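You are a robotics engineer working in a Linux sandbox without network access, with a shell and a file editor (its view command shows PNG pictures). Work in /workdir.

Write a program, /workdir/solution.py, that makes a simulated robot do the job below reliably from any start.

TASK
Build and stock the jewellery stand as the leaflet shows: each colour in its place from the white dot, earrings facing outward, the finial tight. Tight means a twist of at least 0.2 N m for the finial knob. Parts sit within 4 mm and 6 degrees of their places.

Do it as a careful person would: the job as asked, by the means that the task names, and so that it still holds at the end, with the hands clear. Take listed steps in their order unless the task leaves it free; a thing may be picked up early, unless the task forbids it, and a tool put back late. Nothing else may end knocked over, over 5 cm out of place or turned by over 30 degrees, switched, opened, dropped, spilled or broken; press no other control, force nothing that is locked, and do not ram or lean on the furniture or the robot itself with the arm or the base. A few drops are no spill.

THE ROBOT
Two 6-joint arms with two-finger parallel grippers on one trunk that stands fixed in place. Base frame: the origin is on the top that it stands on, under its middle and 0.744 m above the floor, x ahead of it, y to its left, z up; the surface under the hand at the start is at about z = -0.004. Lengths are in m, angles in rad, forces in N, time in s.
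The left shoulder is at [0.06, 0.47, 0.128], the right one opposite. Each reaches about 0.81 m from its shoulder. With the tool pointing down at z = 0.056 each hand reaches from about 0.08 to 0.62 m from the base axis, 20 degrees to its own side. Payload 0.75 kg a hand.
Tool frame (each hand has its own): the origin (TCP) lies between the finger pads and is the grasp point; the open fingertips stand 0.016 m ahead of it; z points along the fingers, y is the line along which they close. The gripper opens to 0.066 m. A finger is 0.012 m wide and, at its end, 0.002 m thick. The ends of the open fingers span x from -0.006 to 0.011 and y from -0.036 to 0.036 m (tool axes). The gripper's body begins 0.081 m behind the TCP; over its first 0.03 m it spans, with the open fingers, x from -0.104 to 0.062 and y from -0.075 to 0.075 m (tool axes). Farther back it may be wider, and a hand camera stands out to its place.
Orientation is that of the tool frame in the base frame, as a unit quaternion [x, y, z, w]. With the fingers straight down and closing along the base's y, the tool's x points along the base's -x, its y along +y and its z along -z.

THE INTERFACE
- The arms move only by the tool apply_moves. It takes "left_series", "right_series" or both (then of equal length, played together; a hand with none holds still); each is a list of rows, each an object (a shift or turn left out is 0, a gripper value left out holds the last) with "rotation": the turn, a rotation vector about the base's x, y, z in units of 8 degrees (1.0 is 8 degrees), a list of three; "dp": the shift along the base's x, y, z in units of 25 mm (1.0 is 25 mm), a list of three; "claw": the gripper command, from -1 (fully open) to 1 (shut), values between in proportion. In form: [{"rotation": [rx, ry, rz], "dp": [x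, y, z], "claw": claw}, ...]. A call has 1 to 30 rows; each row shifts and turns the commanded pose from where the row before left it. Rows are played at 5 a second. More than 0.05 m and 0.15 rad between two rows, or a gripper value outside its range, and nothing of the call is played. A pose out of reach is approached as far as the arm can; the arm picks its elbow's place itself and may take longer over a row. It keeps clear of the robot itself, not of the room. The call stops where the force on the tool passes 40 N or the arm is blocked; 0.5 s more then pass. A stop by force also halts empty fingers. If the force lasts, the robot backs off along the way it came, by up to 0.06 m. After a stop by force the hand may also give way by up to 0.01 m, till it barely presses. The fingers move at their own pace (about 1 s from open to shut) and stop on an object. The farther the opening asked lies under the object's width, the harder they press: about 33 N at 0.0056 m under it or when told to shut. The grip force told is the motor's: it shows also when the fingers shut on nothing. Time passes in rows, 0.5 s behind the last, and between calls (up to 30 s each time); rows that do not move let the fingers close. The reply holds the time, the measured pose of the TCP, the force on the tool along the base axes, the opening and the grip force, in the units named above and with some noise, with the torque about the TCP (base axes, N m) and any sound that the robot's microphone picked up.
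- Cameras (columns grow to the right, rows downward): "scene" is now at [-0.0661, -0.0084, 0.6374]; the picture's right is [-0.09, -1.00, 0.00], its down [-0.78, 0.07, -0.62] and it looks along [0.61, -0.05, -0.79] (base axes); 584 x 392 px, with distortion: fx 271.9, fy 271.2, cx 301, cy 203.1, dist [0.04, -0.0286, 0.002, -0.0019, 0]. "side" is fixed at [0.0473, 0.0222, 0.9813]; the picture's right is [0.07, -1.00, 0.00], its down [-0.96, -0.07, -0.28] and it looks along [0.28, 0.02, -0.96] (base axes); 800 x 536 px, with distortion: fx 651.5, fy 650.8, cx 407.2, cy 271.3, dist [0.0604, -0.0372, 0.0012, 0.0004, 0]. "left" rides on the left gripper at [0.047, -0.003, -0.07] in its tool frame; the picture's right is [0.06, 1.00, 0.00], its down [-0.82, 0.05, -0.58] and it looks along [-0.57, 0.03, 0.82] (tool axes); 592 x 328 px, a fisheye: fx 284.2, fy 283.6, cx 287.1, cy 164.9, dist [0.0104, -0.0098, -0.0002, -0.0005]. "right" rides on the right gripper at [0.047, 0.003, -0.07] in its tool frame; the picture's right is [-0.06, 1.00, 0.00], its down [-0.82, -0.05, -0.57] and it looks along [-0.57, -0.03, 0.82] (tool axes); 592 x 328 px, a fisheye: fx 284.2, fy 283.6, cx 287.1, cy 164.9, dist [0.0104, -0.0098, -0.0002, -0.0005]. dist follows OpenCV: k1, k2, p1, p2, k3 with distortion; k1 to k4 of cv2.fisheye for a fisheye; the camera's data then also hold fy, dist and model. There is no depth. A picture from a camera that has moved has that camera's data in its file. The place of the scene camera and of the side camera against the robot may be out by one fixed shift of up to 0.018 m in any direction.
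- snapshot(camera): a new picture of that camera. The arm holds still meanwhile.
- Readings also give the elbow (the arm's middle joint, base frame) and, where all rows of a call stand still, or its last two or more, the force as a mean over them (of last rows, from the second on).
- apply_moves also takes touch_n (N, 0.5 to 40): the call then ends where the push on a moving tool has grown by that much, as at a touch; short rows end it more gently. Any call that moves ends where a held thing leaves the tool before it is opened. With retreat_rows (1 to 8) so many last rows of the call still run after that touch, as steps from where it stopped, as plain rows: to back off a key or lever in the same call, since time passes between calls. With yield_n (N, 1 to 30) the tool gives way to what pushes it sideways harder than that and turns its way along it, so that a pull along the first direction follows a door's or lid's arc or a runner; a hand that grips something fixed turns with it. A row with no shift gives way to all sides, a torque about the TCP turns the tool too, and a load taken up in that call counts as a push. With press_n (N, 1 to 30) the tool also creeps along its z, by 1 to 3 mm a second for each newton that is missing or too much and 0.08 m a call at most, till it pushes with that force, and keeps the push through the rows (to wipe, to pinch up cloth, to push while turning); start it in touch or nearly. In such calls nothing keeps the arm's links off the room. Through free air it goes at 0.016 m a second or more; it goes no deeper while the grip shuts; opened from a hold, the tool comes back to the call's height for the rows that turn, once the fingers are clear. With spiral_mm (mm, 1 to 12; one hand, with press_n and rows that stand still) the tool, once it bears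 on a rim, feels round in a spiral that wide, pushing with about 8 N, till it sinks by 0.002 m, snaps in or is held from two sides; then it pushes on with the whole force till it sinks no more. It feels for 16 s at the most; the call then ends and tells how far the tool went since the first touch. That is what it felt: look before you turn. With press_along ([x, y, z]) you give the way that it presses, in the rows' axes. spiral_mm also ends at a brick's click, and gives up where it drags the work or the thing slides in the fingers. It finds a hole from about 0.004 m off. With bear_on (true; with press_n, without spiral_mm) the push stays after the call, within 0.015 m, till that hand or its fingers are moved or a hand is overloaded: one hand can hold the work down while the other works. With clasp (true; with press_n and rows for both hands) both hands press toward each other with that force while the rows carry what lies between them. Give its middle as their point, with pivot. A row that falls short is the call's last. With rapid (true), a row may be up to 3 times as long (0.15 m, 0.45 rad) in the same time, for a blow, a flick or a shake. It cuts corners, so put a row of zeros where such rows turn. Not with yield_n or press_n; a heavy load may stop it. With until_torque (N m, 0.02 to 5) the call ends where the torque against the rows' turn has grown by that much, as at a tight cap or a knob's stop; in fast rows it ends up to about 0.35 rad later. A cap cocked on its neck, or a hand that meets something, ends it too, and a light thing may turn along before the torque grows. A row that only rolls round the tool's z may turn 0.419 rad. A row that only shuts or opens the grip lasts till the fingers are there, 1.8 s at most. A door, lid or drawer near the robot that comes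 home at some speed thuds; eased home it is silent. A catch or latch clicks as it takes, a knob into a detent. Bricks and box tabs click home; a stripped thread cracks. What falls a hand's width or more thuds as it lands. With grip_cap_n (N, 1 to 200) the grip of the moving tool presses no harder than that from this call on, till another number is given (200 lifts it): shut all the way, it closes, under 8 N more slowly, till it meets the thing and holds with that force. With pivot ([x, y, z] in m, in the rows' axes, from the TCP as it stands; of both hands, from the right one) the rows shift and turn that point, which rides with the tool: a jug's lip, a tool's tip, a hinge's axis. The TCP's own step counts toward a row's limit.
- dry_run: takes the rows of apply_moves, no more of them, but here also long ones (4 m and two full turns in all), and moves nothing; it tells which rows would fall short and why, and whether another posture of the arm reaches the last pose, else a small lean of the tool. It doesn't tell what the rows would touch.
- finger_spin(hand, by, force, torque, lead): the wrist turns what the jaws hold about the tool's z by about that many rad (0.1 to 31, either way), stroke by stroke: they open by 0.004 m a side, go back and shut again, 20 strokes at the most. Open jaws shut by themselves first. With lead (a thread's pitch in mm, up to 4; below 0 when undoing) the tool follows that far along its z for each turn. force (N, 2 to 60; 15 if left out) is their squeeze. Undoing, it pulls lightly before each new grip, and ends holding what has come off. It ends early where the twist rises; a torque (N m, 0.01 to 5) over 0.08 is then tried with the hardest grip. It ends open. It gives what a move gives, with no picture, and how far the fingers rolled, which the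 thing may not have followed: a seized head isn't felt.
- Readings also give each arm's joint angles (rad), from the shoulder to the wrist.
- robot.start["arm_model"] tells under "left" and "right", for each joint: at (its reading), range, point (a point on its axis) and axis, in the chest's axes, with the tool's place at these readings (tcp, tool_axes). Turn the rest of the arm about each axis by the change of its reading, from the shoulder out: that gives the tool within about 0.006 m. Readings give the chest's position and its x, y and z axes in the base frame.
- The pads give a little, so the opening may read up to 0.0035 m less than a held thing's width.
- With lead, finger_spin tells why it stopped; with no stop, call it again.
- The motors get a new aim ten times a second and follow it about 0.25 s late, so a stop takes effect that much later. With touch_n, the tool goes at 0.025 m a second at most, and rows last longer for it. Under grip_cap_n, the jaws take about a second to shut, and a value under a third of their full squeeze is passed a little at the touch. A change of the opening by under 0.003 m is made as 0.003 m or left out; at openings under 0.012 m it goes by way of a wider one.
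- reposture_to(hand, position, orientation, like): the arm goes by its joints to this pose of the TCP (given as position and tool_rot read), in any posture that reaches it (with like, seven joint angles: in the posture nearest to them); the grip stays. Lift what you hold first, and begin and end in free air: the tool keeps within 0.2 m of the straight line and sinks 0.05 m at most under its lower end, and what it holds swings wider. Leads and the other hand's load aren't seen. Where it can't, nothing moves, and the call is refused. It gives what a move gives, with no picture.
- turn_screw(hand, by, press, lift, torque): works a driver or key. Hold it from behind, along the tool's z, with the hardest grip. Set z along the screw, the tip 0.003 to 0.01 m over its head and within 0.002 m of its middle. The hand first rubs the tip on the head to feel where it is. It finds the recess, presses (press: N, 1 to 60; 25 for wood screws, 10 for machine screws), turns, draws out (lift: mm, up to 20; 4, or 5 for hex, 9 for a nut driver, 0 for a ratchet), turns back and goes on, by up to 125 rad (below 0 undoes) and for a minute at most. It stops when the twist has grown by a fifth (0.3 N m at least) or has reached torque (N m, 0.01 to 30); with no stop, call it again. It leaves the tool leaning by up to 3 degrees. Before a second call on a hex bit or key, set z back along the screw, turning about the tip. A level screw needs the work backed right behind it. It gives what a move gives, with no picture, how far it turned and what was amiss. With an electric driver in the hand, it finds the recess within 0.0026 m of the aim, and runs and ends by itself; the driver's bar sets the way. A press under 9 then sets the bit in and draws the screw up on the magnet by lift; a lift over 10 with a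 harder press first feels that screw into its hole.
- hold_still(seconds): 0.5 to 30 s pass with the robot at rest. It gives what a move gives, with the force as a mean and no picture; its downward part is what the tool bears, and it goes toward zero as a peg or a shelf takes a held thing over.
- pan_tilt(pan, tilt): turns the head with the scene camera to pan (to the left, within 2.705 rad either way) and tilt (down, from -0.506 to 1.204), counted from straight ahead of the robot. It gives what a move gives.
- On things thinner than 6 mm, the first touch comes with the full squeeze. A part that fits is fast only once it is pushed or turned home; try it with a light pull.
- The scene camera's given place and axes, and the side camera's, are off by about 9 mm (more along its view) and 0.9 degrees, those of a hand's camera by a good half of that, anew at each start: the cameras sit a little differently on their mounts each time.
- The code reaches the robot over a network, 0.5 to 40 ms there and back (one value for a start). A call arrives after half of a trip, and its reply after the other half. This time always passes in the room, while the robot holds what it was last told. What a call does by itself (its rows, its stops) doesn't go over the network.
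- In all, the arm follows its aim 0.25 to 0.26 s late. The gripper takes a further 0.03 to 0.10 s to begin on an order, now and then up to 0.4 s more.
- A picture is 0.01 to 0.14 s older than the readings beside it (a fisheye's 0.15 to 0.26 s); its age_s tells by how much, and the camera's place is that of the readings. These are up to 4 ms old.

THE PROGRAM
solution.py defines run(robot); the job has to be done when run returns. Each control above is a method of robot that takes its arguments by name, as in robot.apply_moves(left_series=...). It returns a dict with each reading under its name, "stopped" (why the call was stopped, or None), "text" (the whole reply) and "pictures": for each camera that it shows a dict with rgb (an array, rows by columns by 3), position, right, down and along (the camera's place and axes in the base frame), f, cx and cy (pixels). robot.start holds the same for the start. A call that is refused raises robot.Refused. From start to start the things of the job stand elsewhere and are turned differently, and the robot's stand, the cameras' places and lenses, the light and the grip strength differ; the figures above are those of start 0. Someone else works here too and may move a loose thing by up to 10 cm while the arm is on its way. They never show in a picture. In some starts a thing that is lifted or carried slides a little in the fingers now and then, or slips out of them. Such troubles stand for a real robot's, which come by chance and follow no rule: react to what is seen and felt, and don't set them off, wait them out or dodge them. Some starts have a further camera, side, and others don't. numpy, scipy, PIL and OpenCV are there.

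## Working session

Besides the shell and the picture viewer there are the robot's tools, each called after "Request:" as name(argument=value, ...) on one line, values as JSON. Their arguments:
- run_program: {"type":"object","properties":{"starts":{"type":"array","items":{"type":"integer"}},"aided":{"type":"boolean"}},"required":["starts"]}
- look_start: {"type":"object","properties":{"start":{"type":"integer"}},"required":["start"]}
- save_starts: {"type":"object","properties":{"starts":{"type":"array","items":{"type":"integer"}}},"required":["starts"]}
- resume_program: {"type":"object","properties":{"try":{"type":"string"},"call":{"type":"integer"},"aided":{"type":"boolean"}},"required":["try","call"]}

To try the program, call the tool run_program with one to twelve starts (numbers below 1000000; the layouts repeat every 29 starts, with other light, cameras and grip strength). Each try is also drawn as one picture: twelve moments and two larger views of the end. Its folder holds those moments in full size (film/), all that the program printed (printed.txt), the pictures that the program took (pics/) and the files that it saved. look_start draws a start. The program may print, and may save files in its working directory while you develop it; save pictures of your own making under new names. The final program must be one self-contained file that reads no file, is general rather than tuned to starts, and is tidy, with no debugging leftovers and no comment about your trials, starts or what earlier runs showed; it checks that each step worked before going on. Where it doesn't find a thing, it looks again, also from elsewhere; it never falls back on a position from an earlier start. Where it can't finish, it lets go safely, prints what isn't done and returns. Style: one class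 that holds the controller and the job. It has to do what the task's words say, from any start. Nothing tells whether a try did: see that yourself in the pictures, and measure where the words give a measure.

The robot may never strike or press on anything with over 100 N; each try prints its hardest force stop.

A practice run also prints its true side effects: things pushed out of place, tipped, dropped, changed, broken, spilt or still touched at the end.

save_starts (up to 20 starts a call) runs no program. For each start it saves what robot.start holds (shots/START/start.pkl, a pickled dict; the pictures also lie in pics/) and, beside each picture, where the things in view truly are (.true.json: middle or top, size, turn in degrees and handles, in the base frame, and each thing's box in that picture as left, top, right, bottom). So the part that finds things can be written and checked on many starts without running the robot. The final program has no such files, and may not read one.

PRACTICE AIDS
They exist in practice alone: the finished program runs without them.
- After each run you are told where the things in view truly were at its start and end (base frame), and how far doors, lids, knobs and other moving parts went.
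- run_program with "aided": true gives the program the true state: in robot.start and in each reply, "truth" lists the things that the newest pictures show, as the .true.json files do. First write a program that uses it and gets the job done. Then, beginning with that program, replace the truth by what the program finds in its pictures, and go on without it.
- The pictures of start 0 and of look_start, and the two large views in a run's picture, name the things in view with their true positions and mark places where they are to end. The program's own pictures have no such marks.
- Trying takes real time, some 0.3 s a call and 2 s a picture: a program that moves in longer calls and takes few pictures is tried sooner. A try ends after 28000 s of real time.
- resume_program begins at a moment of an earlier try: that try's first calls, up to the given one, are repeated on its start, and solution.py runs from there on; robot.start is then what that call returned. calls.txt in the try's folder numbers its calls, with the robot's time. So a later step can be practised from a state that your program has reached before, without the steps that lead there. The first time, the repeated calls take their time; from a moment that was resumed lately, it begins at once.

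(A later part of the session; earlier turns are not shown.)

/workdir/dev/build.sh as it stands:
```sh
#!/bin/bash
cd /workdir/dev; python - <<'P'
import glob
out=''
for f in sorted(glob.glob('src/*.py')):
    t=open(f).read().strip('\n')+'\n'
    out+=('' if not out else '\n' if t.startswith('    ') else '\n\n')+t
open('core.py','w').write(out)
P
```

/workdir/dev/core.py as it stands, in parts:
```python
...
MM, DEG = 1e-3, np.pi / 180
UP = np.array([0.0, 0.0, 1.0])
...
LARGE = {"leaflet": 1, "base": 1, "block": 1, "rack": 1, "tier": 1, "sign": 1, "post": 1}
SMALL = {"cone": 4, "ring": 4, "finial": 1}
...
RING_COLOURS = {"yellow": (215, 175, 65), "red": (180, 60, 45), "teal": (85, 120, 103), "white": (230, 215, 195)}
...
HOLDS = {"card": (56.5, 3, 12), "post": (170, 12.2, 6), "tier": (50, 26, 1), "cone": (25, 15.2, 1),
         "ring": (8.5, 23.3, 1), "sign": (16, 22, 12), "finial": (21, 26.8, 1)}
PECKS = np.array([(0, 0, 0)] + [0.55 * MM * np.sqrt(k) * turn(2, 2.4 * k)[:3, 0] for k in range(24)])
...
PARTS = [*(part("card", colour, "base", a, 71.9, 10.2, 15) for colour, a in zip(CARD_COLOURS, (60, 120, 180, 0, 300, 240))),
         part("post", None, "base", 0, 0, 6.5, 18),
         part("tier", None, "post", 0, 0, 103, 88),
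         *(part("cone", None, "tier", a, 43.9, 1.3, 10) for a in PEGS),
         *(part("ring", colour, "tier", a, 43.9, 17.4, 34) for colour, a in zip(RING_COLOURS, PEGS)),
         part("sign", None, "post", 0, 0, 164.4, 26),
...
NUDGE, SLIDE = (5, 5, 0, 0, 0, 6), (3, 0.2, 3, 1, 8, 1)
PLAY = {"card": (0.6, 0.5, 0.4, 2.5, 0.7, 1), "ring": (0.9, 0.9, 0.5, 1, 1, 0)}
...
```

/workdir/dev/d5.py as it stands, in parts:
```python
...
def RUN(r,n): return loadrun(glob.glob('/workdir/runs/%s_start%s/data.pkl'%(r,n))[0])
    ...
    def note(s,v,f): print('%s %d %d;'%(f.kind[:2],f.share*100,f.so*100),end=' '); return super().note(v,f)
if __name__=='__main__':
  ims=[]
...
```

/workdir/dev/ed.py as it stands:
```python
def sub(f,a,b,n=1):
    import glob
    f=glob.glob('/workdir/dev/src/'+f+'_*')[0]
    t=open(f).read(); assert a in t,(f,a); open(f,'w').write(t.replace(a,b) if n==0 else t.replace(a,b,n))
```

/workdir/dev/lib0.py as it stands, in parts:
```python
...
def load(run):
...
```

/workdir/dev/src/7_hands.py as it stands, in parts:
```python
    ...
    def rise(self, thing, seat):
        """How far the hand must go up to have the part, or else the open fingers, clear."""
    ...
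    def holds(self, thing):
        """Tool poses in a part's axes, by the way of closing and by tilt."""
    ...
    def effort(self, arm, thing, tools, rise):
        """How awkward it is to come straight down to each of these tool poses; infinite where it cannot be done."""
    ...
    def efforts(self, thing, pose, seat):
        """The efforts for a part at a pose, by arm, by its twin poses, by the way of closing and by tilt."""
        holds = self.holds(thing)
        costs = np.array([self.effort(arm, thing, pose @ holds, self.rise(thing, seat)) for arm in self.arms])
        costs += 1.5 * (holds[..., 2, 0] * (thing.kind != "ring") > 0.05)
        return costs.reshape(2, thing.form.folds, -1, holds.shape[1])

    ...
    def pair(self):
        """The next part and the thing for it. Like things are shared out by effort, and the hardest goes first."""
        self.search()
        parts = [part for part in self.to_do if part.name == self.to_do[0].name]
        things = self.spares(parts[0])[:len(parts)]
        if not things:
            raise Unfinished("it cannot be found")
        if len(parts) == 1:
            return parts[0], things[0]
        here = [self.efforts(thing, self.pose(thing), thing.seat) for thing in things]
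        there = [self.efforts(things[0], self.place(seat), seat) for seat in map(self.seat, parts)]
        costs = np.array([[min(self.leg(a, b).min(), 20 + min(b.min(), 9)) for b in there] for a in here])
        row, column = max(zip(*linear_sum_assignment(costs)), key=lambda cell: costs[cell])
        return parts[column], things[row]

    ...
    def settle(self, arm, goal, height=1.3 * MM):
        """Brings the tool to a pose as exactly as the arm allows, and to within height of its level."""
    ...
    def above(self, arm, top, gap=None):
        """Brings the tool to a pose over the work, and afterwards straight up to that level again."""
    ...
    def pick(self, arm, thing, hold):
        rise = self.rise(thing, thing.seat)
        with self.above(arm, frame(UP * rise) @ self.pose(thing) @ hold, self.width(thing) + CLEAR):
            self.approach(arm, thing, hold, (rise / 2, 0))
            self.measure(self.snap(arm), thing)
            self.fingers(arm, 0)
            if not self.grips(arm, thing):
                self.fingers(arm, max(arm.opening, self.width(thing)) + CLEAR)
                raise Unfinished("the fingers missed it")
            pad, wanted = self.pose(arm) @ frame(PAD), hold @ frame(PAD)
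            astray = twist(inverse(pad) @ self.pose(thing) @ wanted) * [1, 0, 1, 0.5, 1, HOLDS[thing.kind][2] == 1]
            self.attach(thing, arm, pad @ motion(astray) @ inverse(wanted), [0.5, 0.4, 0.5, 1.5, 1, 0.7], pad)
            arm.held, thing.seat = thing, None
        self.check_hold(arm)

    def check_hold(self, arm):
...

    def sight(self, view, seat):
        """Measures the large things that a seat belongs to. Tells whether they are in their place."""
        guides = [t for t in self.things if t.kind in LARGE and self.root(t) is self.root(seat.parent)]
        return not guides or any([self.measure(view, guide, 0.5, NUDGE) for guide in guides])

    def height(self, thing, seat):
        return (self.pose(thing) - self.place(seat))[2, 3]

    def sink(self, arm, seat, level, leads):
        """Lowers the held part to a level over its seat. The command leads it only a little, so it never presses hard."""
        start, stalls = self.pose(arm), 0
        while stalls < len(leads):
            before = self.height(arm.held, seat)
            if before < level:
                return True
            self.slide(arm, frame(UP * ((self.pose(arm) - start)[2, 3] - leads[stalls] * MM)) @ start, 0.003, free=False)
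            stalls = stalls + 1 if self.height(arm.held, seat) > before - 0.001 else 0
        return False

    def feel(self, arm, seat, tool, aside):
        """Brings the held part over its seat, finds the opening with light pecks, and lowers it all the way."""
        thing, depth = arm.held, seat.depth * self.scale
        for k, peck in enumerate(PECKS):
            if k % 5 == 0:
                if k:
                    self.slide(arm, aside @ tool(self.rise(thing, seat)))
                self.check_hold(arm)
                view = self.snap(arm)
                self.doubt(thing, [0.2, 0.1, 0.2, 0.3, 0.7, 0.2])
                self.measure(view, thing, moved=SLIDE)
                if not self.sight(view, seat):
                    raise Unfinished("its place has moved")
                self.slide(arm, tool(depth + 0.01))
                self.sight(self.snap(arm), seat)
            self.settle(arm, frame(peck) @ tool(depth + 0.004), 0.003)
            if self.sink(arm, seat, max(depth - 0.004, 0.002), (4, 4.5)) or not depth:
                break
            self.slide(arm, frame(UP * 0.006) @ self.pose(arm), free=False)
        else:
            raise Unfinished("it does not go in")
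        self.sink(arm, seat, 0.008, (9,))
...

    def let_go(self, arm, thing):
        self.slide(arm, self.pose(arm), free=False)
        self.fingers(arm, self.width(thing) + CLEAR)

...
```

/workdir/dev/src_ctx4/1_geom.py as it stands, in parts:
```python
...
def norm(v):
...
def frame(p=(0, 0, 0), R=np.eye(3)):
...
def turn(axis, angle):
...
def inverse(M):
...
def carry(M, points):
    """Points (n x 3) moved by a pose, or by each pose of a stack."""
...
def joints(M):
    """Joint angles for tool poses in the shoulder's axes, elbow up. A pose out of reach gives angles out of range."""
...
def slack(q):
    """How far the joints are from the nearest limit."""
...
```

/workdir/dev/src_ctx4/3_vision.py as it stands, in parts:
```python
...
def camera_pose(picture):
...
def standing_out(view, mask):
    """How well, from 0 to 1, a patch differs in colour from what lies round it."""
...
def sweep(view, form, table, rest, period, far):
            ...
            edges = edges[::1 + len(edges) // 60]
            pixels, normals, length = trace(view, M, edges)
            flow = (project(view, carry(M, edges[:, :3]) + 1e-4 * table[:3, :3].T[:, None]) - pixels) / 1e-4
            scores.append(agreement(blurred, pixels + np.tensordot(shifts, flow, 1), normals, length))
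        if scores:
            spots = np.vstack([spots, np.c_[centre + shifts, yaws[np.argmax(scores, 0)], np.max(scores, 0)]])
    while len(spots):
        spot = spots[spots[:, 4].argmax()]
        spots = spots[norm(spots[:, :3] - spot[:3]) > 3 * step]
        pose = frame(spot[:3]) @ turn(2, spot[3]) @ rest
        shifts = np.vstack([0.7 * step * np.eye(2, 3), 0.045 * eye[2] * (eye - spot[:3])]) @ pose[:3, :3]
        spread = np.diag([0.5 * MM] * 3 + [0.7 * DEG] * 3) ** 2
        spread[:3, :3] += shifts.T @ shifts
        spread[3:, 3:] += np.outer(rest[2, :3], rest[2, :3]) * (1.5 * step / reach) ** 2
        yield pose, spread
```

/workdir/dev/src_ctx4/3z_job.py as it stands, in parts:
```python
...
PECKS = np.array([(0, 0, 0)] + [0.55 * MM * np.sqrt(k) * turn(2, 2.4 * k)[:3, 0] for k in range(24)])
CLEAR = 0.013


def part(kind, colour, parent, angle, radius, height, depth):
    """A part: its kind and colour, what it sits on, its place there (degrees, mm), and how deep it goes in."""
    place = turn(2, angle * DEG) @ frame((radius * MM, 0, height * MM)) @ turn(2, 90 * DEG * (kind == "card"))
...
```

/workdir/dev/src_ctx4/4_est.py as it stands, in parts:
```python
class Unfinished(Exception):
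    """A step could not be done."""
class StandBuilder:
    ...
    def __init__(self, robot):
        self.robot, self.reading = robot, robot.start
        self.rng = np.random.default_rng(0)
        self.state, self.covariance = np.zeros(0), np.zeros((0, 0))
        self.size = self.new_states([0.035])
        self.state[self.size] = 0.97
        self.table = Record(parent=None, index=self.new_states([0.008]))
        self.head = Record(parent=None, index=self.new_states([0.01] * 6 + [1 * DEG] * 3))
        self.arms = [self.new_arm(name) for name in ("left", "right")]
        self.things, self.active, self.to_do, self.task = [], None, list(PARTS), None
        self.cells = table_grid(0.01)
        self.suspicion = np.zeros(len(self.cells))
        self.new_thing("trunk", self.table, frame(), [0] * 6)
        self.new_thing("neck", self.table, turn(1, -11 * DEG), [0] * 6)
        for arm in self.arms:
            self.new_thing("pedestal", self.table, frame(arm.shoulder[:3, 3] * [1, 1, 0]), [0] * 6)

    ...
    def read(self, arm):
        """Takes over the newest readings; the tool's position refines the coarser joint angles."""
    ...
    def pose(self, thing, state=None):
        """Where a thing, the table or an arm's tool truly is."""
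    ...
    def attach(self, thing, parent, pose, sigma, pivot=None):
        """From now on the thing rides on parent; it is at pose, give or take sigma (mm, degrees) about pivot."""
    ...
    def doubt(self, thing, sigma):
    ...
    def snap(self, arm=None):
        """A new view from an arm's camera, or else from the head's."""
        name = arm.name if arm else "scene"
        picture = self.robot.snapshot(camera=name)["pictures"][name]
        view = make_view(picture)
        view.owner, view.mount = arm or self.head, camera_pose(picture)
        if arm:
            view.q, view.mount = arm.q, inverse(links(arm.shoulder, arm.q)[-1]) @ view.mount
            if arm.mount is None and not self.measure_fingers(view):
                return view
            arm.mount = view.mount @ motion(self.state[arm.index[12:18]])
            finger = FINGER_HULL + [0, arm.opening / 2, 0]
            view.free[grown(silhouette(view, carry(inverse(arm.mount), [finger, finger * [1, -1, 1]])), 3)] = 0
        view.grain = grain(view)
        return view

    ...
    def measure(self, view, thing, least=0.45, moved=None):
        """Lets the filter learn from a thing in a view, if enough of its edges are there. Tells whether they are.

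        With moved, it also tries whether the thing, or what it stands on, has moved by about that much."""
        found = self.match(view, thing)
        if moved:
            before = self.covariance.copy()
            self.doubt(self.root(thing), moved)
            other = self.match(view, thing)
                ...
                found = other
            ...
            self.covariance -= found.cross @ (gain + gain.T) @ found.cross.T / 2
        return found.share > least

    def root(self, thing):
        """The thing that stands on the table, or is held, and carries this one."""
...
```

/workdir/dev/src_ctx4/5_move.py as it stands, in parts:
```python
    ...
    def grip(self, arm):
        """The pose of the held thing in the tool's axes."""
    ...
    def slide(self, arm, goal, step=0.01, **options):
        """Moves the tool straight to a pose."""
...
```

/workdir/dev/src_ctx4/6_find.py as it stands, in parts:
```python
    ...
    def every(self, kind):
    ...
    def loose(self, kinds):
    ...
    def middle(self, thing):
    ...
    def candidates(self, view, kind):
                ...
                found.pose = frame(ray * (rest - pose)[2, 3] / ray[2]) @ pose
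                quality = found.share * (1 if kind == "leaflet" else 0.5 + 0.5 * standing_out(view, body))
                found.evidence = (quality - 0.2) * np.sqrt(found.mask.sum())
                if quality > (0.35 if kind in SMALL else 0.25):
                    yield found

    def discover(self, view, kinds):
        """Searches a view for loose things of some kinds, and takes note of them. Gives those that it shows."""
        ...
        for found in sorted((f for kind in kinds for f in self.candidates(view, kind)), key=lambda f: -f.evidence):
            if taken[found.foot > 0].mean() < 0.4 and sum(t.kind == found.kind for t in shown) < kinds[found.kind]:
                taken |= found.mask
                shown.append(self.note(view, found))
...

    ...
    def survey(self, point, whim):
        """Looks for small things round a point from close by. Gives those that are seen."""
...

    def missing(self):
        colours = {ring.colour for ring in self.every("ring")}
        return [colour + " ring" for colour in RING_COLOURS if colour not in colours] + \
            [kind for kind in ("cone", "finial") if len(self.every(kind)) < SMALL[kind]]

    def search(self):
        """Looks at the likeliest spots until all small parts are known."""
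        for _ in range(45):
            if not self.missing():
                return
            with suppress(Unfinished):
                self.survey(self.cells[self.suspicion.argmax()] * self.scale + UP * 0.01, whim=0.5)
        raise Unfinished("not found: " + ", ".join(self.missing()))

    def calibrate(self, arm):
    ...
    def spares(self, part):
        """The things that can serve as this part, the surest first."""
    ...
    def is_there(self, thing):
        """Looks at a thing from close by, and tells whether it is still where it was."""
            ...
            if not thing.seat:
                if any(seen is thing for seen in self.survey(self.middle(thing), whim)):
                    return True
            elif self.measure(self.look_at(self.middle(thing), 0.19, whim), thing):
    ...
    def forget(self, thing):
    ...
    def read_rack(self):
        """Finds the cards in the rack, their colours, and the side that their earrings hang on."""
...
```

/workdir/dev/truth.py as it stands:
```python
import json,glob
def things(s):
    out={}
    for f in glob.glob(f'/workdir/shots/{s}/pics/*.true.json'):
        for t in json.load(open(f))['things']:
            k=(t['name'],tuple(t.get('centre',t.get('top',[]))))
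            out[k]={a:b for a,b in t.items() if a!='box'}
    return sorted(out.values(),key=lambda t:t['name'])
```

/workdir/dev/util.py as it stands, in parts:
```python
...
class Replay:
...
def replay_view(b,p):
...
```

```bash
cd /workdir/dev; python - <<'E'
from ed import sub
sub('7','''        costs += 1.5 * (holds[..., 2, 0] * (thing.kind != "ring") > 0.05)
''','''        costs += 1.5 * (holds[..., 2, 0] * BLIND_TILT.get(thing.kind, 0) > 0.05)
''')
sub('3z','''CLEAR = 0.013
''','''CLEAR = 0.013

# The sign of the hand's tilt at which its camera does not show a long part's foot.
BLIND_TILT = {"card": 1, "post": -1}
''')
sub('7','''* [1, 0, 1, 0.5, 1, HOLDS[thing.kind][2] == 1]''','''* [1, 0, 1, 0, 1, HOLDS[thing.kind][2] == 1]''')
sub('7','''[0.5, 0.4, 0.5, 1.5, 1, 0.7], pad)''','''[0.5, 0.3, 0.5, 0.6, 1, 0.6], pad)''')
t=open('src/7_hands.py').read()
a=t.index('    def sight('); b=t.index('    def let_go(')
t=t[:a]+'''    def sight(self, view, seat):
        """Measures the large things that a seat belongs to. Tells whether those in view are in their place."""
        guides = [t for t in self.things if t.kind in LARGE and self.root(t) is self.root(seat.parent)]
        results = [self.measure(view, guide, 0.5, NUDGE) for guide in guides]
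        return True in results or False not in results

    def height(self, thing, seat):
        return (self.pose(thing) - self.place(seat))[2, 3]

    def sink(self, arm, seat, level, leads):
        """Lowers the held part to a level over its seat. The command leads it by a few mm, so it never presses hard."""
        thing, start, stalls = arm.held, self.pose(arm), 0
        while stalls < len(leads):
            before = self.height(thing, seat)
            if before < level:
                return True
            lead = min(leads[stalls] * MM, before + 0.001)
            self.slide(arm, frame(UP * ((self.pose(arm) - start)[2, 3] - lead)) @ start, 0.003, free=False)
            bending = thing.kind == "card" and arm.force[2] > 5.5
            stalls = stalls + 1 + bending if bending or self.height(thing, seat) > before - 0.0008 else 0
        return False

    def beside(self, arm, tool):
        """A pose next to this one, if there is room, from which the held part does not hide its seat."""
        width = abs(carry(self.grip(arm), arm.held.form.edges[:, :3])[:, 1]).max() + 0.01
        poses = tool @ frame(np.outer([0, -width, width], [0, 1, 0]))
        q = self.joints(arm, poses)
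        room = np.minimum(self.room(arm, q, arm.opening, floor=0), 0.2 * slack(q))
        return poses[np.argmax([0.007, *room[1:]])]

    def feel(self, arm, seat, tool):
        """Brings the held part over its seat, finds the opening with light pecks, and lowers it all the way."""
        thing, depth = arm.held, seat.depth * self.scale
        light, brisk, firm = ((3, 3),) * 3 if thing.kind == "card" else ((4, 4.5), (9, 6), (4, 6, 8))
        for k, peck in enumerate(PECKS):
            if k % 5 == 0:
                if k:
                    self.slide(arm, tool(self.rise(thing, seat)))
                    self.slide(arm, self.beside(arm, tool(self.rise(thing, seat))))
                self.check_hold(arm)
                view = self.snap(arm)
                self.doubt(thing, [0.2, 0.1, 0.2, 0.2, 0.7, 0.2])
                self.measure(view, thing, moved=SLIDE)
                if not self.sight(view, seat):
                    raise Unfinished("its place has moved")
                self.slide(arm, tool(self.rise(thing, seat)))
                self.slide(arm, tool(depth + 0.01))
                self.sight(self.snap(arm), seat)
            self.settle(arm, frame(peck) @ tool(depth + 0.004), 0.003)
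            if self.sink(arm, seat, max(depth - 0.004, 0.0012), light):
                self.sink(arm, seat, 0.012, brisk)
                self.sink(arm, seat, 0.0012, firm)
            if self.height(thing, seat) < 0.003:
                return
            self.slide(arm, frame(UP * (depth + 0.006 - self.height(thing, seat))) @ self.pose(arm), 0.005, free=False)
        raise Unfinished("it does not go in")

    def insert(self, arm, seats):
        """Sets the held part into the first of these seats that the hand can reach, and lets go of it."""
        def tool(height):
            return frame(UP * height) @ self.place(seat) @ twin @ inverse(self.grip(arm))

        thing = arm.held
        twins = turn(2, np.arange(thing.form.folds) * 2 * np.pi / thing.form.folds)
        for seat in seats:
            costs = self.effort(arm, thing, self.place(seat) @ twins @ inverse(self.grip(arm)), self.rise(thing, seat))
            if costs.min() < np.inf:
                break
        else:
            raise Unfinished("the hand cannot bring it there")
        twin = twins[costs.argmin()]
        with self.above(arm, self.beside(arm, tool(self.rise(thing, seat)))):
            self.feel(arm, seat, tool)
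            self.check_hold(arm)
            self.let_go(arm, thing)
            self.attach(thing, seat.parent, self.place(seat), PLAY.get(thing.kind, [0.5] * 5 + [1]))
            self.doubt(thing, [1.5 * (not seat.depth)] * 2 + [0] * 4)
            arm.held, thing.seat = None, seat if seat.depth else None
        if not self.measure(self.snap(arm), thing) and not self.is_there(thing):
            self.forget(thing)
            raise Unfinished("it did not stay in its place")

'''+t[b:]
open('src/7_hands.py','w').write(t)
sub('4','''Tells whether they are.

        With moved,''','''Tells whether they are,
        or gives None if it is out of view.

        With moved,''')
sub('4','''        return found.share > least
''','''        return bool(found.share > least) if found.length else None
''')
# faint finds
sub('3','norm(spots[:, :3] - spot[:3]) > 3 * step]','norm(spots[:, :3] - spot[:3]) > 4.5 * step]')
sub('6','''                if quality > (0.35 if kind in SMALL else 0.25):
                    yield found
''','''                if quality > 0.25 and (quality > 0.35 or kind in LARGE or self.recurs(view, found)):
                    yield found

    def recurs(self, view, found):
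        """A faint find draws more looks, and counts once three views have shown it at the same place."""
        place = found.pose[:3, 3]
        self.hints.append(Record(kind=found.kind, place=place, time=view.time))
        count = len({hint.time for hint in self.hints if hint.kind == found.kind and norm(hint.place - place) < 0.006})
        self.suspicion[norm(self.cells - place).argmin()] += 0.1 * (count < 3)
        return count > 2
''')
sub('4','''        self.suspicion = np.zeros(len(self.cells))
''','''        self.suspicion, self.hints = np.zeros(len(self.cells)), []
''')
sub('4','''        view.owner, view.mount = arm or self.head, camera_pose(picture)
''','''        view.owner, view.mount, view.time = arm or self.head, camera_pose(picture), self.reading["time"]
''')
sub('6','''    def missing(self):
        colours = {ring.colour for ring in self.every("ring")}
        return [colour + " ring" for colour in RING_COLOURS if colour not in colours] + \\
            [kind for kind in ("cone", "finial") if len(self.every(kind)) < SMALL[kind]]

    def search(self):
        """Looks at the likeliest spots until all small parts are known."""
        for _ in range(45):
            if not self.missing():
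                return
            with suppress(Unfinished):
                self.survey(self.cells[self.suspicion.argmax()] * self.scale + UP * 0.01, whim=0.5)
        raise Unfinished("not found: " + ", ".join(self.missing()))
''','''    def search(self, parts):
        """Looks at the likeliest spots until there is a thing for each of these small parts."""
        names = [part.name for part in parts]
        for attempt in range(30):
            if all(len(self.spares(part)) >= names.count(part.name) for part in parts if part.kind in SMALL):
                return
            with suppress(Unfinished):
                self.survey(self.cells[self.suspicion.argmax()] * self.scale + UP * 0.01, whim=0.5 + 0.1 * attempt)
''')
sub('6','''        self.search()
        self.read_rack()''','''        self.search(PARTS)
        self.read_rack()''')
sub('7','''        self.search()
        parts = [part for part in self.to_do if part.name == self.to_do[0].name]
''','''        parts = [part for part in self.to_do if part.name == self.to_do[0].name]
        self.search(parts)
''')
sub('6','''                if any(seen is thing for seen in self.survey(self.middle(thing), whim)):
                    return True''','''                if any(seen is thing for seen in self.survey(self.middle(thing), whim)):
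                    return True''')
E
./build.sh; grep -n "height < 0.003\|def rise" -A2 src/7_hands.py; cat ../runs/022_start30/calls.txt | head -8; grep -n "time" ../runs/022_start30/calls.txt | head -2
```

```text
12:    def rise(self, thing, seat):
13-        """How far the hand must go up to have the part, or else the open fingers, clear."""
14-        return max(seat.depth if seat else 0, thing.form.height - HOLDS[thing.kind][0] * MM) + 0.02
1 3.4 s apply_moves
2 7.5 s apply_moves
3 8.6 s pan_tilt
4 8.6 s snapshot
5 15.2 s snapshot
6 20.1 s apply_moves
7 20.1 s snapshot
8 24.5 s apply_moves
```

```bash
cd /workdir/dev; python - <<'E'
from ed import sub
sub('6','''                quality = found.share * (1 if kind == "leaflet" else 0.5 + 0.5 * standing_out(view, body))
                found.evidence = (quality - 0.2) * np.sqrt(found.mask.sum())
                if quality > 0.25 and (quality > 0.35 or kind in LARGE or self.recurs(view, found)):
''','''                quality = found.share * (1 if kind == "leaflet" else 0.5 + 0.5 * standing_out(view, body))
                found.evidence, found.faint = (quality - 0.2) * np.sqrt(found.mask.sum()), quality < 0.35 and kind in SMALL
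                if quality > 0.25:
''')
sub('6','''        self.suspicion[norm(self.cells - place).argmin()] += 0.1 * (count < 3)
''','''        self.suspicion[norm(self.cells - place).argmin()] = 0.02 * (count < 3)
''')
sub('6','''            if taken[found.foot > 0].mean() < 0.4 and sum(t.kind == found.kind for t in shown) < kinds[found.kind]:
''','''            if taken[found.foot > 0].mean() < 0.4 and sum(t.kind == found.kind for t in shown) < kinds[found.kind] \\
                    and (not found.faint or self.recurs(view, found)):
''')
E
./build.sh
cat > fr.py <<'E'
"""forced replay of survey views on a saved state"""
from d5 import *
def load_state(run,n,call=None,cls=StandBuilder):
    d=RUN(run,n); F=sorted(glob.glob('/workdir/runs/%s_start%s/state_*.pkl'%(run,n)),key=lambda f:int(f.split('_')[-1][:-4]))
    f=F[0] if call is None else [x for x in F if int(x.split('_')[-1][:-4])<=call][-1]
    b=cls(Replay(d)); b.__dict__.update(pickle.load(open(f,'rb'))); return b,d
if __name__=='__main__':
  for n in sys.argv[2:]:
    b,d=load_state(sys.argv[1],n) if glob.glob('/workdir/runs/%s_start%s/state_*'%(sys.argv[1],n)) else (None,None)
    old=[(t.kind,b.middle(t)) for t in b.loose(SMALL)]; b.things=[t for t in b.things if t.kind not in SMALL]; b.hints=[]; k=0
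    for p in d['shots']:
        if 'survey' in p['tag']: b.discover(replay_view(b,p),SMALL); k+=1
    print(n,k,'views',len(b.loose(SMALL)),'things; hints',[(h.kind,int(1e3*min(norm((m-h.place*b.scale)[:2]) for _,m in old))) for h in b.hints])
E
python fr.py 022 32 34 37 39 49 52 56
```

```text
32 15 views 8 things; hints []
34 10 views 9 things; hints [('ring', 3)]
37 10 views 9 things; hints [('ring', 2), ('finial', 25), ('ring', 19)]
39 29 views 9 things; hints [('cone', 22)]
49 9 views 9 things; hints []
52 15 views 9 things; hints []
56 7 views 9 things; hints []
```

Request:
run_program(starts=[34,37,49,56], aided=true)

```text
start 34: the program ran to its end; ended at 1440 s after 757 calls; force stops 0; side effects: js finial is still touched; picture: runs/023_start34/film.png
truly, at the start (base frame, m): jewellery stand base middle [0.284, 0.121, 0.01], turned -23.0 degrees; stand post middle [0.317, -0.24, 0.097], turned -73.0 degrees; ring tier middle [0.423, 0.391, 0.028], turned -72.0 degrees; header sign middle [0.546, -0.041, 0.01], turned -105.0 degrees; ring cone middle [0.223, -0.107, 0.022], turned 91.0 degrees; resin ring middle [0.278, -0.295, 0.002], turned -112.0 degrees; ring cone middle [0.21, -0.242, 0.022], turned -116.0 degrees; resin ring middle [0.091, -0.187, 0.002], turned -32.0 degrees; ring cone middle [0.294, -0.058, 0.007], turned -134.0 degrees; resin ring middle [0.173, -0.121, 0.002], turned 2.0 degrees; ring cone middle [0.254, -0.204, 0.022], turned 52.0 degrees; resin ring middle [0.453, -0.266, 0.002], turned 113.0 degrees; drop earring card middle [0.25, 0.378, 0.032], turned -114.0 degrees; drop earring card middle [0.177, 0.331, 0.032], turned -114.0 degrees; drop earring card middle [0.235, 0.463, 0.032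], turned -114.0 degrees; drop earring card middle [0.221, 0.312, 0.032], turned -114.0 degrees
truly, at the end (base frame, m): jewellery stand base middle [0.284, 0.12, 0.01], turned -23.0 degrees; stand post middle [0.197, 0.004, 0.053], turned -101.0 degrees; ring tier middle [0.191, -0.024, 0.036], turned 79.0 degrees; header sign middle [0.183, -0.061, 0.013], turned -12.0 degrees; ring cone middle [0.172, -0.011, 0.007], turned 147.0 degrees; resin ring middle [0.111, -0.157, 0.009], turned 143.0 degrees; ring cone middle [0.279, -0.083, 0.007], turned 112.0 degrees; resin ring middle [0.111, -0.106, 0.002], turned -116.0 degrees; ring cone middle [0.223, -0.015, 0.011], turned 53.0 degrees; resin ring middle [0.173, -0.009, 0.009], turned 57.0 degrees; ring cone middle [0.06, -0.008, 0.007], turned 6.0 degrees; resin ring middle [0.272, -0.102, 0.009], turned 30.0 degrees; drop earring card middle [0.228, 0.077, 0.037], turned -52.0 degrees; drop earring card middle [0.294, 0.047, 0.037], turned 7.0 degrees; drop earring card middle [0.351, 0.093, 0.037], turned 67.0 degrees; drop earring card middle [0.341, 0.164, 0.037], turned 127.0 degrees
teal ring: it is not where it was seen; teal ring: it cannot be found; finial: its place has moved; finial: its place has moved; finial: its place has moved; finial: its place has moved; finial: its place has moved; finial: its place has moved; finial: its place has moved; Stopped at: finial (its place has moved). Not done: finial, tightening the finial.
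fitted 17 cpu 71

start 37: the program ran to its end; ended at 1571 s after 923 calls; force stops 0; side effects: none; picture: runs/023_start37/film.png
truly, at the start (base frame, m): jewellery stand base middle [0.19, 0.131, 0.008], turned -106.0 degrees; stand post middle [0.412, 0.085, 0.095], turned -9.0 degrees; ring tier middle [0.43, 0.366, 0.026], turned 100.0 degrees; header sign middle [0.348, 0.15, 0.008], turned -84.0 degrees; ring cone middle [0.307, -0.129, 0.02], turned -32.0 degrees; resin ring middle [0.352, -0.286, 0.0], turned 98.0 degrees; ring cone middle [0.192, -0.109, 0.02], turned -85.0 degrees; resin ring middle [0.269, -0.078, 0.0], turned -4.0 degrees; ring cone middle [0.282, -0.278, 0.02], turned -151.0 degrees; resin ring middle [0.454, 0.04, 0.0], turned 178.0 degrees; ring cone middle [0.435, -0.194, 0.02], turned -94.0 degrees; resin ring middle [0.49, 0.137, 0.0], turned -78.0 degrees; drop earring card middle [0.271, 0.392, 0.03], turned -122.0 degrees; drop earring card middle [0.192, 0.356, 0.03], turned -122.0 degrees; drop earring card middle [0.268, 0.478, 0.03], turned -122.0 degrees; drop earring card middle [0.232, 0.331, 0.03], turned -122.0 degrees
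truly, at the end (base frame, m): jewellery stand base middle [0.19, 0.13, 0.008], turned -107.0 degrees; stand post middle [0.19, 0.13, 0.101], turned 71.0 degrees; ring tier middle [0.19, 0.13, 0.135], turned 159.0 degrees; header sign middle [0.19, 0.13, 0.179], turned -111.0 degrees; ring cone middle [0.172, 0.17, 0.131], turned -46.0 degrees; resin ring middle [0.173, 0.169, 0.127], turned 47.0 degrees; ring cone middle [0.23, 0.148, 0.131], turned -165.0 degrees; resin ring middle [0.15, 0.113, 0.127], turned 156.0 degrees; ring cone middle [0.208, 0.09, 0.131], turned 30.0 degrees; resin ring middle [0.208, 0.089, 0.127], turned 37.0 degrees; ring cone middle [0.15, 0.112, 0.131], turned -115.0 degrees; resin ring middle [0.23, 0.148, 0.127], turned 177.0 degrees; drop earring card middle [0.14, 0.184, 0.035], turned -137.0 degrees; drop earring card middle [0.119, 0.113, 0.035], turned -77.0 degrees; drop earring card middle [0.169, 0.061, 0.035], turned -17.0 degrees; drop earring card middle [0.24, 0.076, 0.035], turned 43.0 degrees
fitted 18 cpu 62

start 49: the program ran to its end; ended at 1796 s after 832 calls; force stops 0; side effects: none; picture: runs/023_start49/film.png
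truly, at the start (base frame, m): jewellery stand base middle [0.259, 0.082, 0.01], turned -85.0 degrees; stand post middle [0.201, -0.23, 0.093], turned 31.0 degrees; ring tier middle [0.386, 0.323, 0.027], turned -75.0 degrees; header sign middle [0.417, 0.146, 0.01], turned -40.0 degrees; ring cone middle [0.238, -0.086, 0.021], turned 168.0 degrees; resin ring middle [0.11, 0.031, 0.002], turned 164.0 degrees; ring cone middle [0.18, -0.145, 0.021], turned -131.0 degrees; resin ring middle [0.091, 0.123, 0.002], turned 25.0 degrees; ring cone middle [0.379, -0.258, 0.021], turned 128.0 degrees; resin ring middle [0.187, -0.05, 0.002], turned -3.0 degrees; ring cone middle [0.518, -0.109, 0.007], turned -9.0 degrees; resin ring middle [0.473, -0.054, 0.002], turned 12.0 degrees; drop earring card middle [0.241, 0.333, 0.031], turned -93.0 degrees; drop earring card middle [0.192, 0.267, 0.031], turned -93.0 degrees; drop earring card middle [0.199, 0.404, 0.031], turned -93.0 degrees; drop earring card middle [0.237, 0.265, 0.031], turned -93.0 degrees
truly, at the end (base frame, m): jewellery stand base middle [0.259, 0.082, 0.01], turned -85.0 degrees; stand post middle [0.259, 0.082, 0.098], turned 7.0 degrees; ring tier middle [0.258, 0.082, 0.13], turned 97.0 degrees; header sign middle [0.417, 0.146, 0.01], turned -40.0 degrees; ring cone middle [0.196, -0.067, 0.007], turned -84.0 degrees; resin ring middle [0.11, 0.031, 0.002], turned 164.0 degrees; ring cone middle [0.292, 0.057, 0.127], turned 144.0 degrees; resin ring middle [0.091, 0.123, 0.002], turned 25.0 degrees; ring cone middle [0.379, -0.258, 0.021], turned 128.0 degrees; resin ring middle [0.186, -0.049, 0.002], turned -4.0 degrees; ring cone middle [0.518, -0.109, 0.007], turned -9.0 degrees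; resin ring middle [0.473, -0.054, 0.002], turned 12.0 degrees; drop earring card middle [0.198, 0.111, 0.035], turned -115.0 degrees; drop earring card middle [0.202, 0.041, 0.035], turned -55.0 degrees; drop earring card middle [0.264, 0.012, 0.035], turned 5.0 degrees; drop earring card middle [0.322, 0.053, 0.035], turned 65.0 degrees
post: it is not where it was seen; cone: it is not where it was seen; cone: it is not where it was seen; cone: it is not where it was seen; cone: it is not where it was seen; cone: it is not where it was seen; cone: it is not where it was seen; cone: the fingers missed it; Stopped at: cone (the fingers missed it). Not done: cone, cone, cone, yellow ring, red ring, teal ring, white ring, sign, finial, tightening the finial.
fitted 9 cpu 147

start 56: the program ran to its end; ended at 1989 s after 1156 calls; force stops 0; side effects: none; picture: runs/023_start56/film.png
truly, at the start (base frame, m): jewellery stand base middle [0.329, 0.156, 0.009], turned -84.0 degrees; stand post middle [0.64, -0.024, 0.096], turned -90.0 degrees; ring tier middle [0.4, 0.378, 0.027], turned -71.0 degrees; header sign middle [0.484, 0.193, 0.009], turned -104.0 degrees; ring cone middle [0.311, 0.025, 0.021], turned 82.0 degrees; resin ring middle [0.303, -0.208, 0.001], turned -130.0 degrees; ring cone middle [0.514, -0.005, 0.021], turned -122.0 degrees; resin ring middle [0.192, 0.075, 0.001], turned -16.0 degrees; ring cone middle [0.443, -0.237, 0.021], turned -47.0 degrees; resin ring middle [0.314, -0.137, 0.001], turned -177.0 degrees; ring cone middle [0.11, -0.188, 0.006], turned 133.0 degrees; resin ring middle [0.167, -0.168, 0.001], turned 95.0 degrees; drop earring card middle [0.285, 0.416, 0.031], turned -82.0 degrees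; drop earring card middle [0.247, 0.339, 0.031], turned -82.0 degrees; drop earring card middle [0.227, 0.481, 0.031], turned -82.0 degrees; drop earring card middle [0.294, 0.345, 0.031], turned -82.0 degrees
truly, at the end (base frame, m): jewellery stand base middle [0.33, 0.155, 0.009], turned -85.0 degrees; stand post middle [0.33, 0.155, 0.102], turned 4.0 degrees; ring tier middle [0.33, 0.155, 0.135], turned 2.0 degrees; header sign middle [0.33, 0.155, 0.179], turned 92.0 degrees; ring cone middle [0.36, 0.188, 0.131], turned -131.0 degrees; resin ring middle [0.298, 0.187, 0.127], turned -59.0 degrees; ring cone middle [0.298, 0.185, 0.131], turned 40.0 degrees; resin ring middle [0.3, 0.124, 0.127], turned 57.0 degrees; ring cone middle [0.301, 0.123, 0.131], turned -98.0 degrees; resin ring middle [0.362, 0.126, 0.127], turned 64.0 degrees; ring cone middle [0.362, 0.126, 0.131], turned -54.0 degrees; resin ring middle [0.359, 0.188, 0.127], turned -34.0 degrees; drop earring card middle [0.264, 0.186, 0.036], turned -115.0 degrees; drop earring card middle [0.272, 0.113, 0.035], turned -54.0 degrees; drop earring card middle [0.338, 0.082, 0.036], turned 5.0 degrees; drop earring card middle [0.397, 0.125, 0.035], turned 65.0 degrees
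cone: it is not where it was seen; cone: it cannot be found; cone: the fingers missed it; fitted 18 cpu 80
```

```bash
cd /workdir/runs; awk '/STATE sign/{f=1} f{print; n++} n>70{exit}' 023_start34/log.txt | cut -c1-140
```

```text
593 t1086 STATE sign
596 t1093   see sign 0.94/0.94 len299 sur1.6  [-1.9  1.4 -0.4  0.   0.1 -0. ] #155
596 t1093 PICK sign None right tilt 30
598 t1100   see sign 0.91/0.91 len658 sur1.6  [-1.  -0.   0.2 -0.  -0.   0. ] #156
599 t1102   settle  [-0.2 -0.2  3.7] F [-1. -0.  2.] o34.9 
600 t1102   see sign 0.90/0.90 len729 sur0.3  [-0.1  0.   0.  -0.   0.  -0. ] #157
601 t1104   settle  [0.8 0.2 3.9] F [2. 1. 2.] o34.9 
602 t1105   settle  [-0.8  0.7  1.1] F [-8. -6.  0.] o34.9 
603 t1106   settle  [ 0.8 -0.1  0.7] F [-3. -2.  1.] o34.9 
604 t1108   settle  [0.7 0.4 1.3] F [-6. -4.  1.] o34.9 
605 t1108   see sign 0.88 len793 sur0.6  [ 0.1 -0.   0.   0.   0.   0. ] #158
606 t1109   fingers 20.8 33.3
607 t1111   above  [-1.7 -1.1 -9.1] F [-1. -1. -4.] o20.8 
609 t1120 INSERT 0
610 t1120   see sign 0.84/0.85 len575 sur0.5  [-0.   0.   0.1 -0.   0.5 -0.1] #159
611 t1122   feel  [-0.5 -0.3 -2.4] F [-1. -6. -0.] o20.8 rel [-0.4 -0.2 27.5] tilt 0.2
612 t1123   feel  [ 0.1  0.1 -1.8] F [-0.  2.  2.] o20.8 rel [0.1 0.1 8.2] tilt 0.2
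614 t1125   settle  [-0.2  0.1 -0.7] F [0. 1. 2.] o20.8 rel [-0.2  0.1  3.4] tilt 0.1
615 t1126   sink  [ 0.3 -0.3  0.7] F [-0.  2.  5.] o20.8 rel [ 0.  -0.1  0. ] tilt 0.2
616 t1128   let_go  [ 0.   0.1 -0. ] F [0. 3. 2.] o20.8 rel [ 0.   0.1 -0. ] tilt 0.3
617 t1128   fingers 34.9 0.1
618 t1131   above  [-0.6 -1.  -1.8] F [-0. -1. -4.] o34.9 
619 t1131   see sign 0.86 len667 sur0.3  [-0.   0.1 -0.  -0.   0.1 -0. ] #161
621 t1134   see sign 0.91/0.93 len340 sur0.9  [-0.3  0.1  0.1  0.2 -0.1 -0. ] #162
621 t1134 PICK sign None left tilt -20
625 t1146   see sign 0.88/0.90 len477 sur2.0  [ 1.4  0.1  0.6  0.   0.  -0.2] #163
626 t1148   settle  [-0.5 -0.   2.5] F [-0.  0.  2.] o36.2 
627 t1148   see sign 0.84/0.85 len563 sur0.6  [-0.  -0.1 -0.1  0.   0.  -0. ] #164
628 t1150   settle  [-0.6  0.1  0.8] F [-0.  3.  1.] o36.2 
629 t1150   see sign 0.82 len655 sur1.8  [ 0.2 -0.2  0.  -0.1 -0.   0. ] #165
630 t1151   fingers 20.8 32.8
631 t1153   above  [-0.2  1.5 -9.5] F [-0.  1. -4.] o20.8 
632 t1157 INSERT 0.026000000000000002
633 t1157   see sign 0.72/0.73 len512 sur1.0  [ 0.3  0.1  0.4  0.  -0.6  0.1] #166
633 t1157   see base 0.00/0.00 len0 sur0.0 BAD [0. 0. 0. 0. 0. 0.] #166
633 t1157   see tier 0.69/0.70 len210 sur1.9  [-0.4  1.  -0.3  0.1  0.1  0.1] #166
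633 t1157   see post 0.40/0.37 len129 sur0.5 BAD [0. 0. 0. 0. 0. 0.] #166
634 t1159   feel  [-0.3 -1.3 -2.5] F [ 3. -7.  2.] o20.8 rel [-0.4 -1.3 43.5] tilt 0.2
635 t1160   feel  [ 0.6 -0.3 -1.3] F [ 3. -6.  2.] o20.8 rel [ 0.5 -0.3 34.7] tilt 0.2
636 t1160   see base 0.00/0.00 len0 sur0.0 BAD [0. 0. 0. 0. 0. 0.] #167
636 t1160   see tier 0.96/0.96 len157 sur0.3  [ 0.  -0.  -0.1  0.  -0.  -0. ] #167
636 t1160   see post 0.00/0.00 len0 sur0.0 BAD [0. 0. 0. 0. 0. 0.] #167
637 t1161   settle  [ 0.7 -0.7  0.2] F [ 2. -6.  2.] o20.8 rel [ 0.6 -0.8 30.2] tilt 0.4
638 t1163   settle  [-0.2  0.2 -0.7] F [ 3. -4.  1.] o20.8 rel [-0.2  0.3 29.3] tilt 0.2
639 t1164   sink  [ 0.1  0.  -0.3] F [ 0. -2.  2.] o20.8 rel [-0.1  0.3 25. ] tilt 0.1
640 t1166   sink  [ 0.2 -0.3  0.3] F [ 0. -1.  2.] o20.8 rel [-0.1 -0.1 21.2] tilt 0.3
641 t1168   sink  [0.5 0.  0.9] F [ 1. -1.  2.] o20.8 rel [ 0.5 -0.3 13.1] tilt 0.6
642 t1169   sink  [ 0.8 -0.2  0.3] F [ 0. -1.  3.] o20.8 rel [ 0.8 -0.3  4.4] tilt 0.4
643 t1171   sink  [ 1.3 -0.8  2.2] F [ 0. -2.  9.] o20.8 rel [ 2.3 -1.3  2.6] tilt 0.9
644 t1172   sink  [ 1.6 -0.5  3.3] F [ 1. -3. 14.] o20.8 rel [ 2.7 -1.1  2.3] tilt 1.1
645 t1174   sink  [ 1.6 -0.5  3.3] F [ 0. -2. 12.] o20.8 rel [ 2.7 -1.1  2.3] tilt 1.0
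646 t1176   sink  [ 1.4 -0.3  3.2] F [ 1. -1. 10.] o20.8 rel [ 2.6 -0.8  2.2] tilt 1.0
647 t1177   let_go  [ 0.8 -0.4  0.1] F [ 1. -2.  2.] o20.8 rel [ 3.5 -1.3  2.3] tilt 1.2
648 t1178   fingers 34.9 0.2
649 t1181   above  [-0.5 -0.7 -0.3] F [ 0.  0. -3.] o34.9 
650 t1181   see sign 0.76 len425 sur2.7  [ 1.  -0.2  1.3 -0.  -0.   0.1] #168
650 t1181 STATE finial
652 t1185 PICK finial None left tilt -0
654 t1192   see finial 0.56/0.55 len276 sur0.8  [-0.3  0.2  0.3  0.   0.  -0. ] #170
655 t1194   settle  [ 1.2 -0.1  1.4] F [ 1. -2.  2.] o39.7 
656 t1196   settle  [0.8 0.4 0.9] F [-3.  9. -1.] o39.7 
657 t1197   settle  [ 0.5  0.1 -0.5] F [ 2. -7.  1.] o39.7 
658 t1197   see finial 0.55/0.55 len319 sur0.4  [ 0.  -0.1  0.1 -0.   0.   0. ] #171
659 t1199   settle  [ 0.4 -0.6  2. ] F [ 0. -2.  2.] o39.7 
660 t1200   settle  [ 0.3 -0.3  0.3] F [ 1. -2.  2.] o39.7 
661 t1200   see finial 0.52 len368 sur1.6  [-0.1 -0.   0.2 -0.  -0.   0. ] #172
662 t1201   fingers 25.9 33.3
663 t1203   above  [-0.4  1.4 -9. ] F [-0.  1. -4.] o25.9 
664 t1206 INSERT 0.004200000000000001
665 t1206   see finial 0.66/0.66 len255 sur0.6  [ 0.3 -0.1 -0.1 -0.   0.1 -0. ] #173
665 t1206   see base 0.51/0.52 len208 sur1.3  [ 0.1  0.5 -0.3  0.1 -0.   0.2] #173
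```

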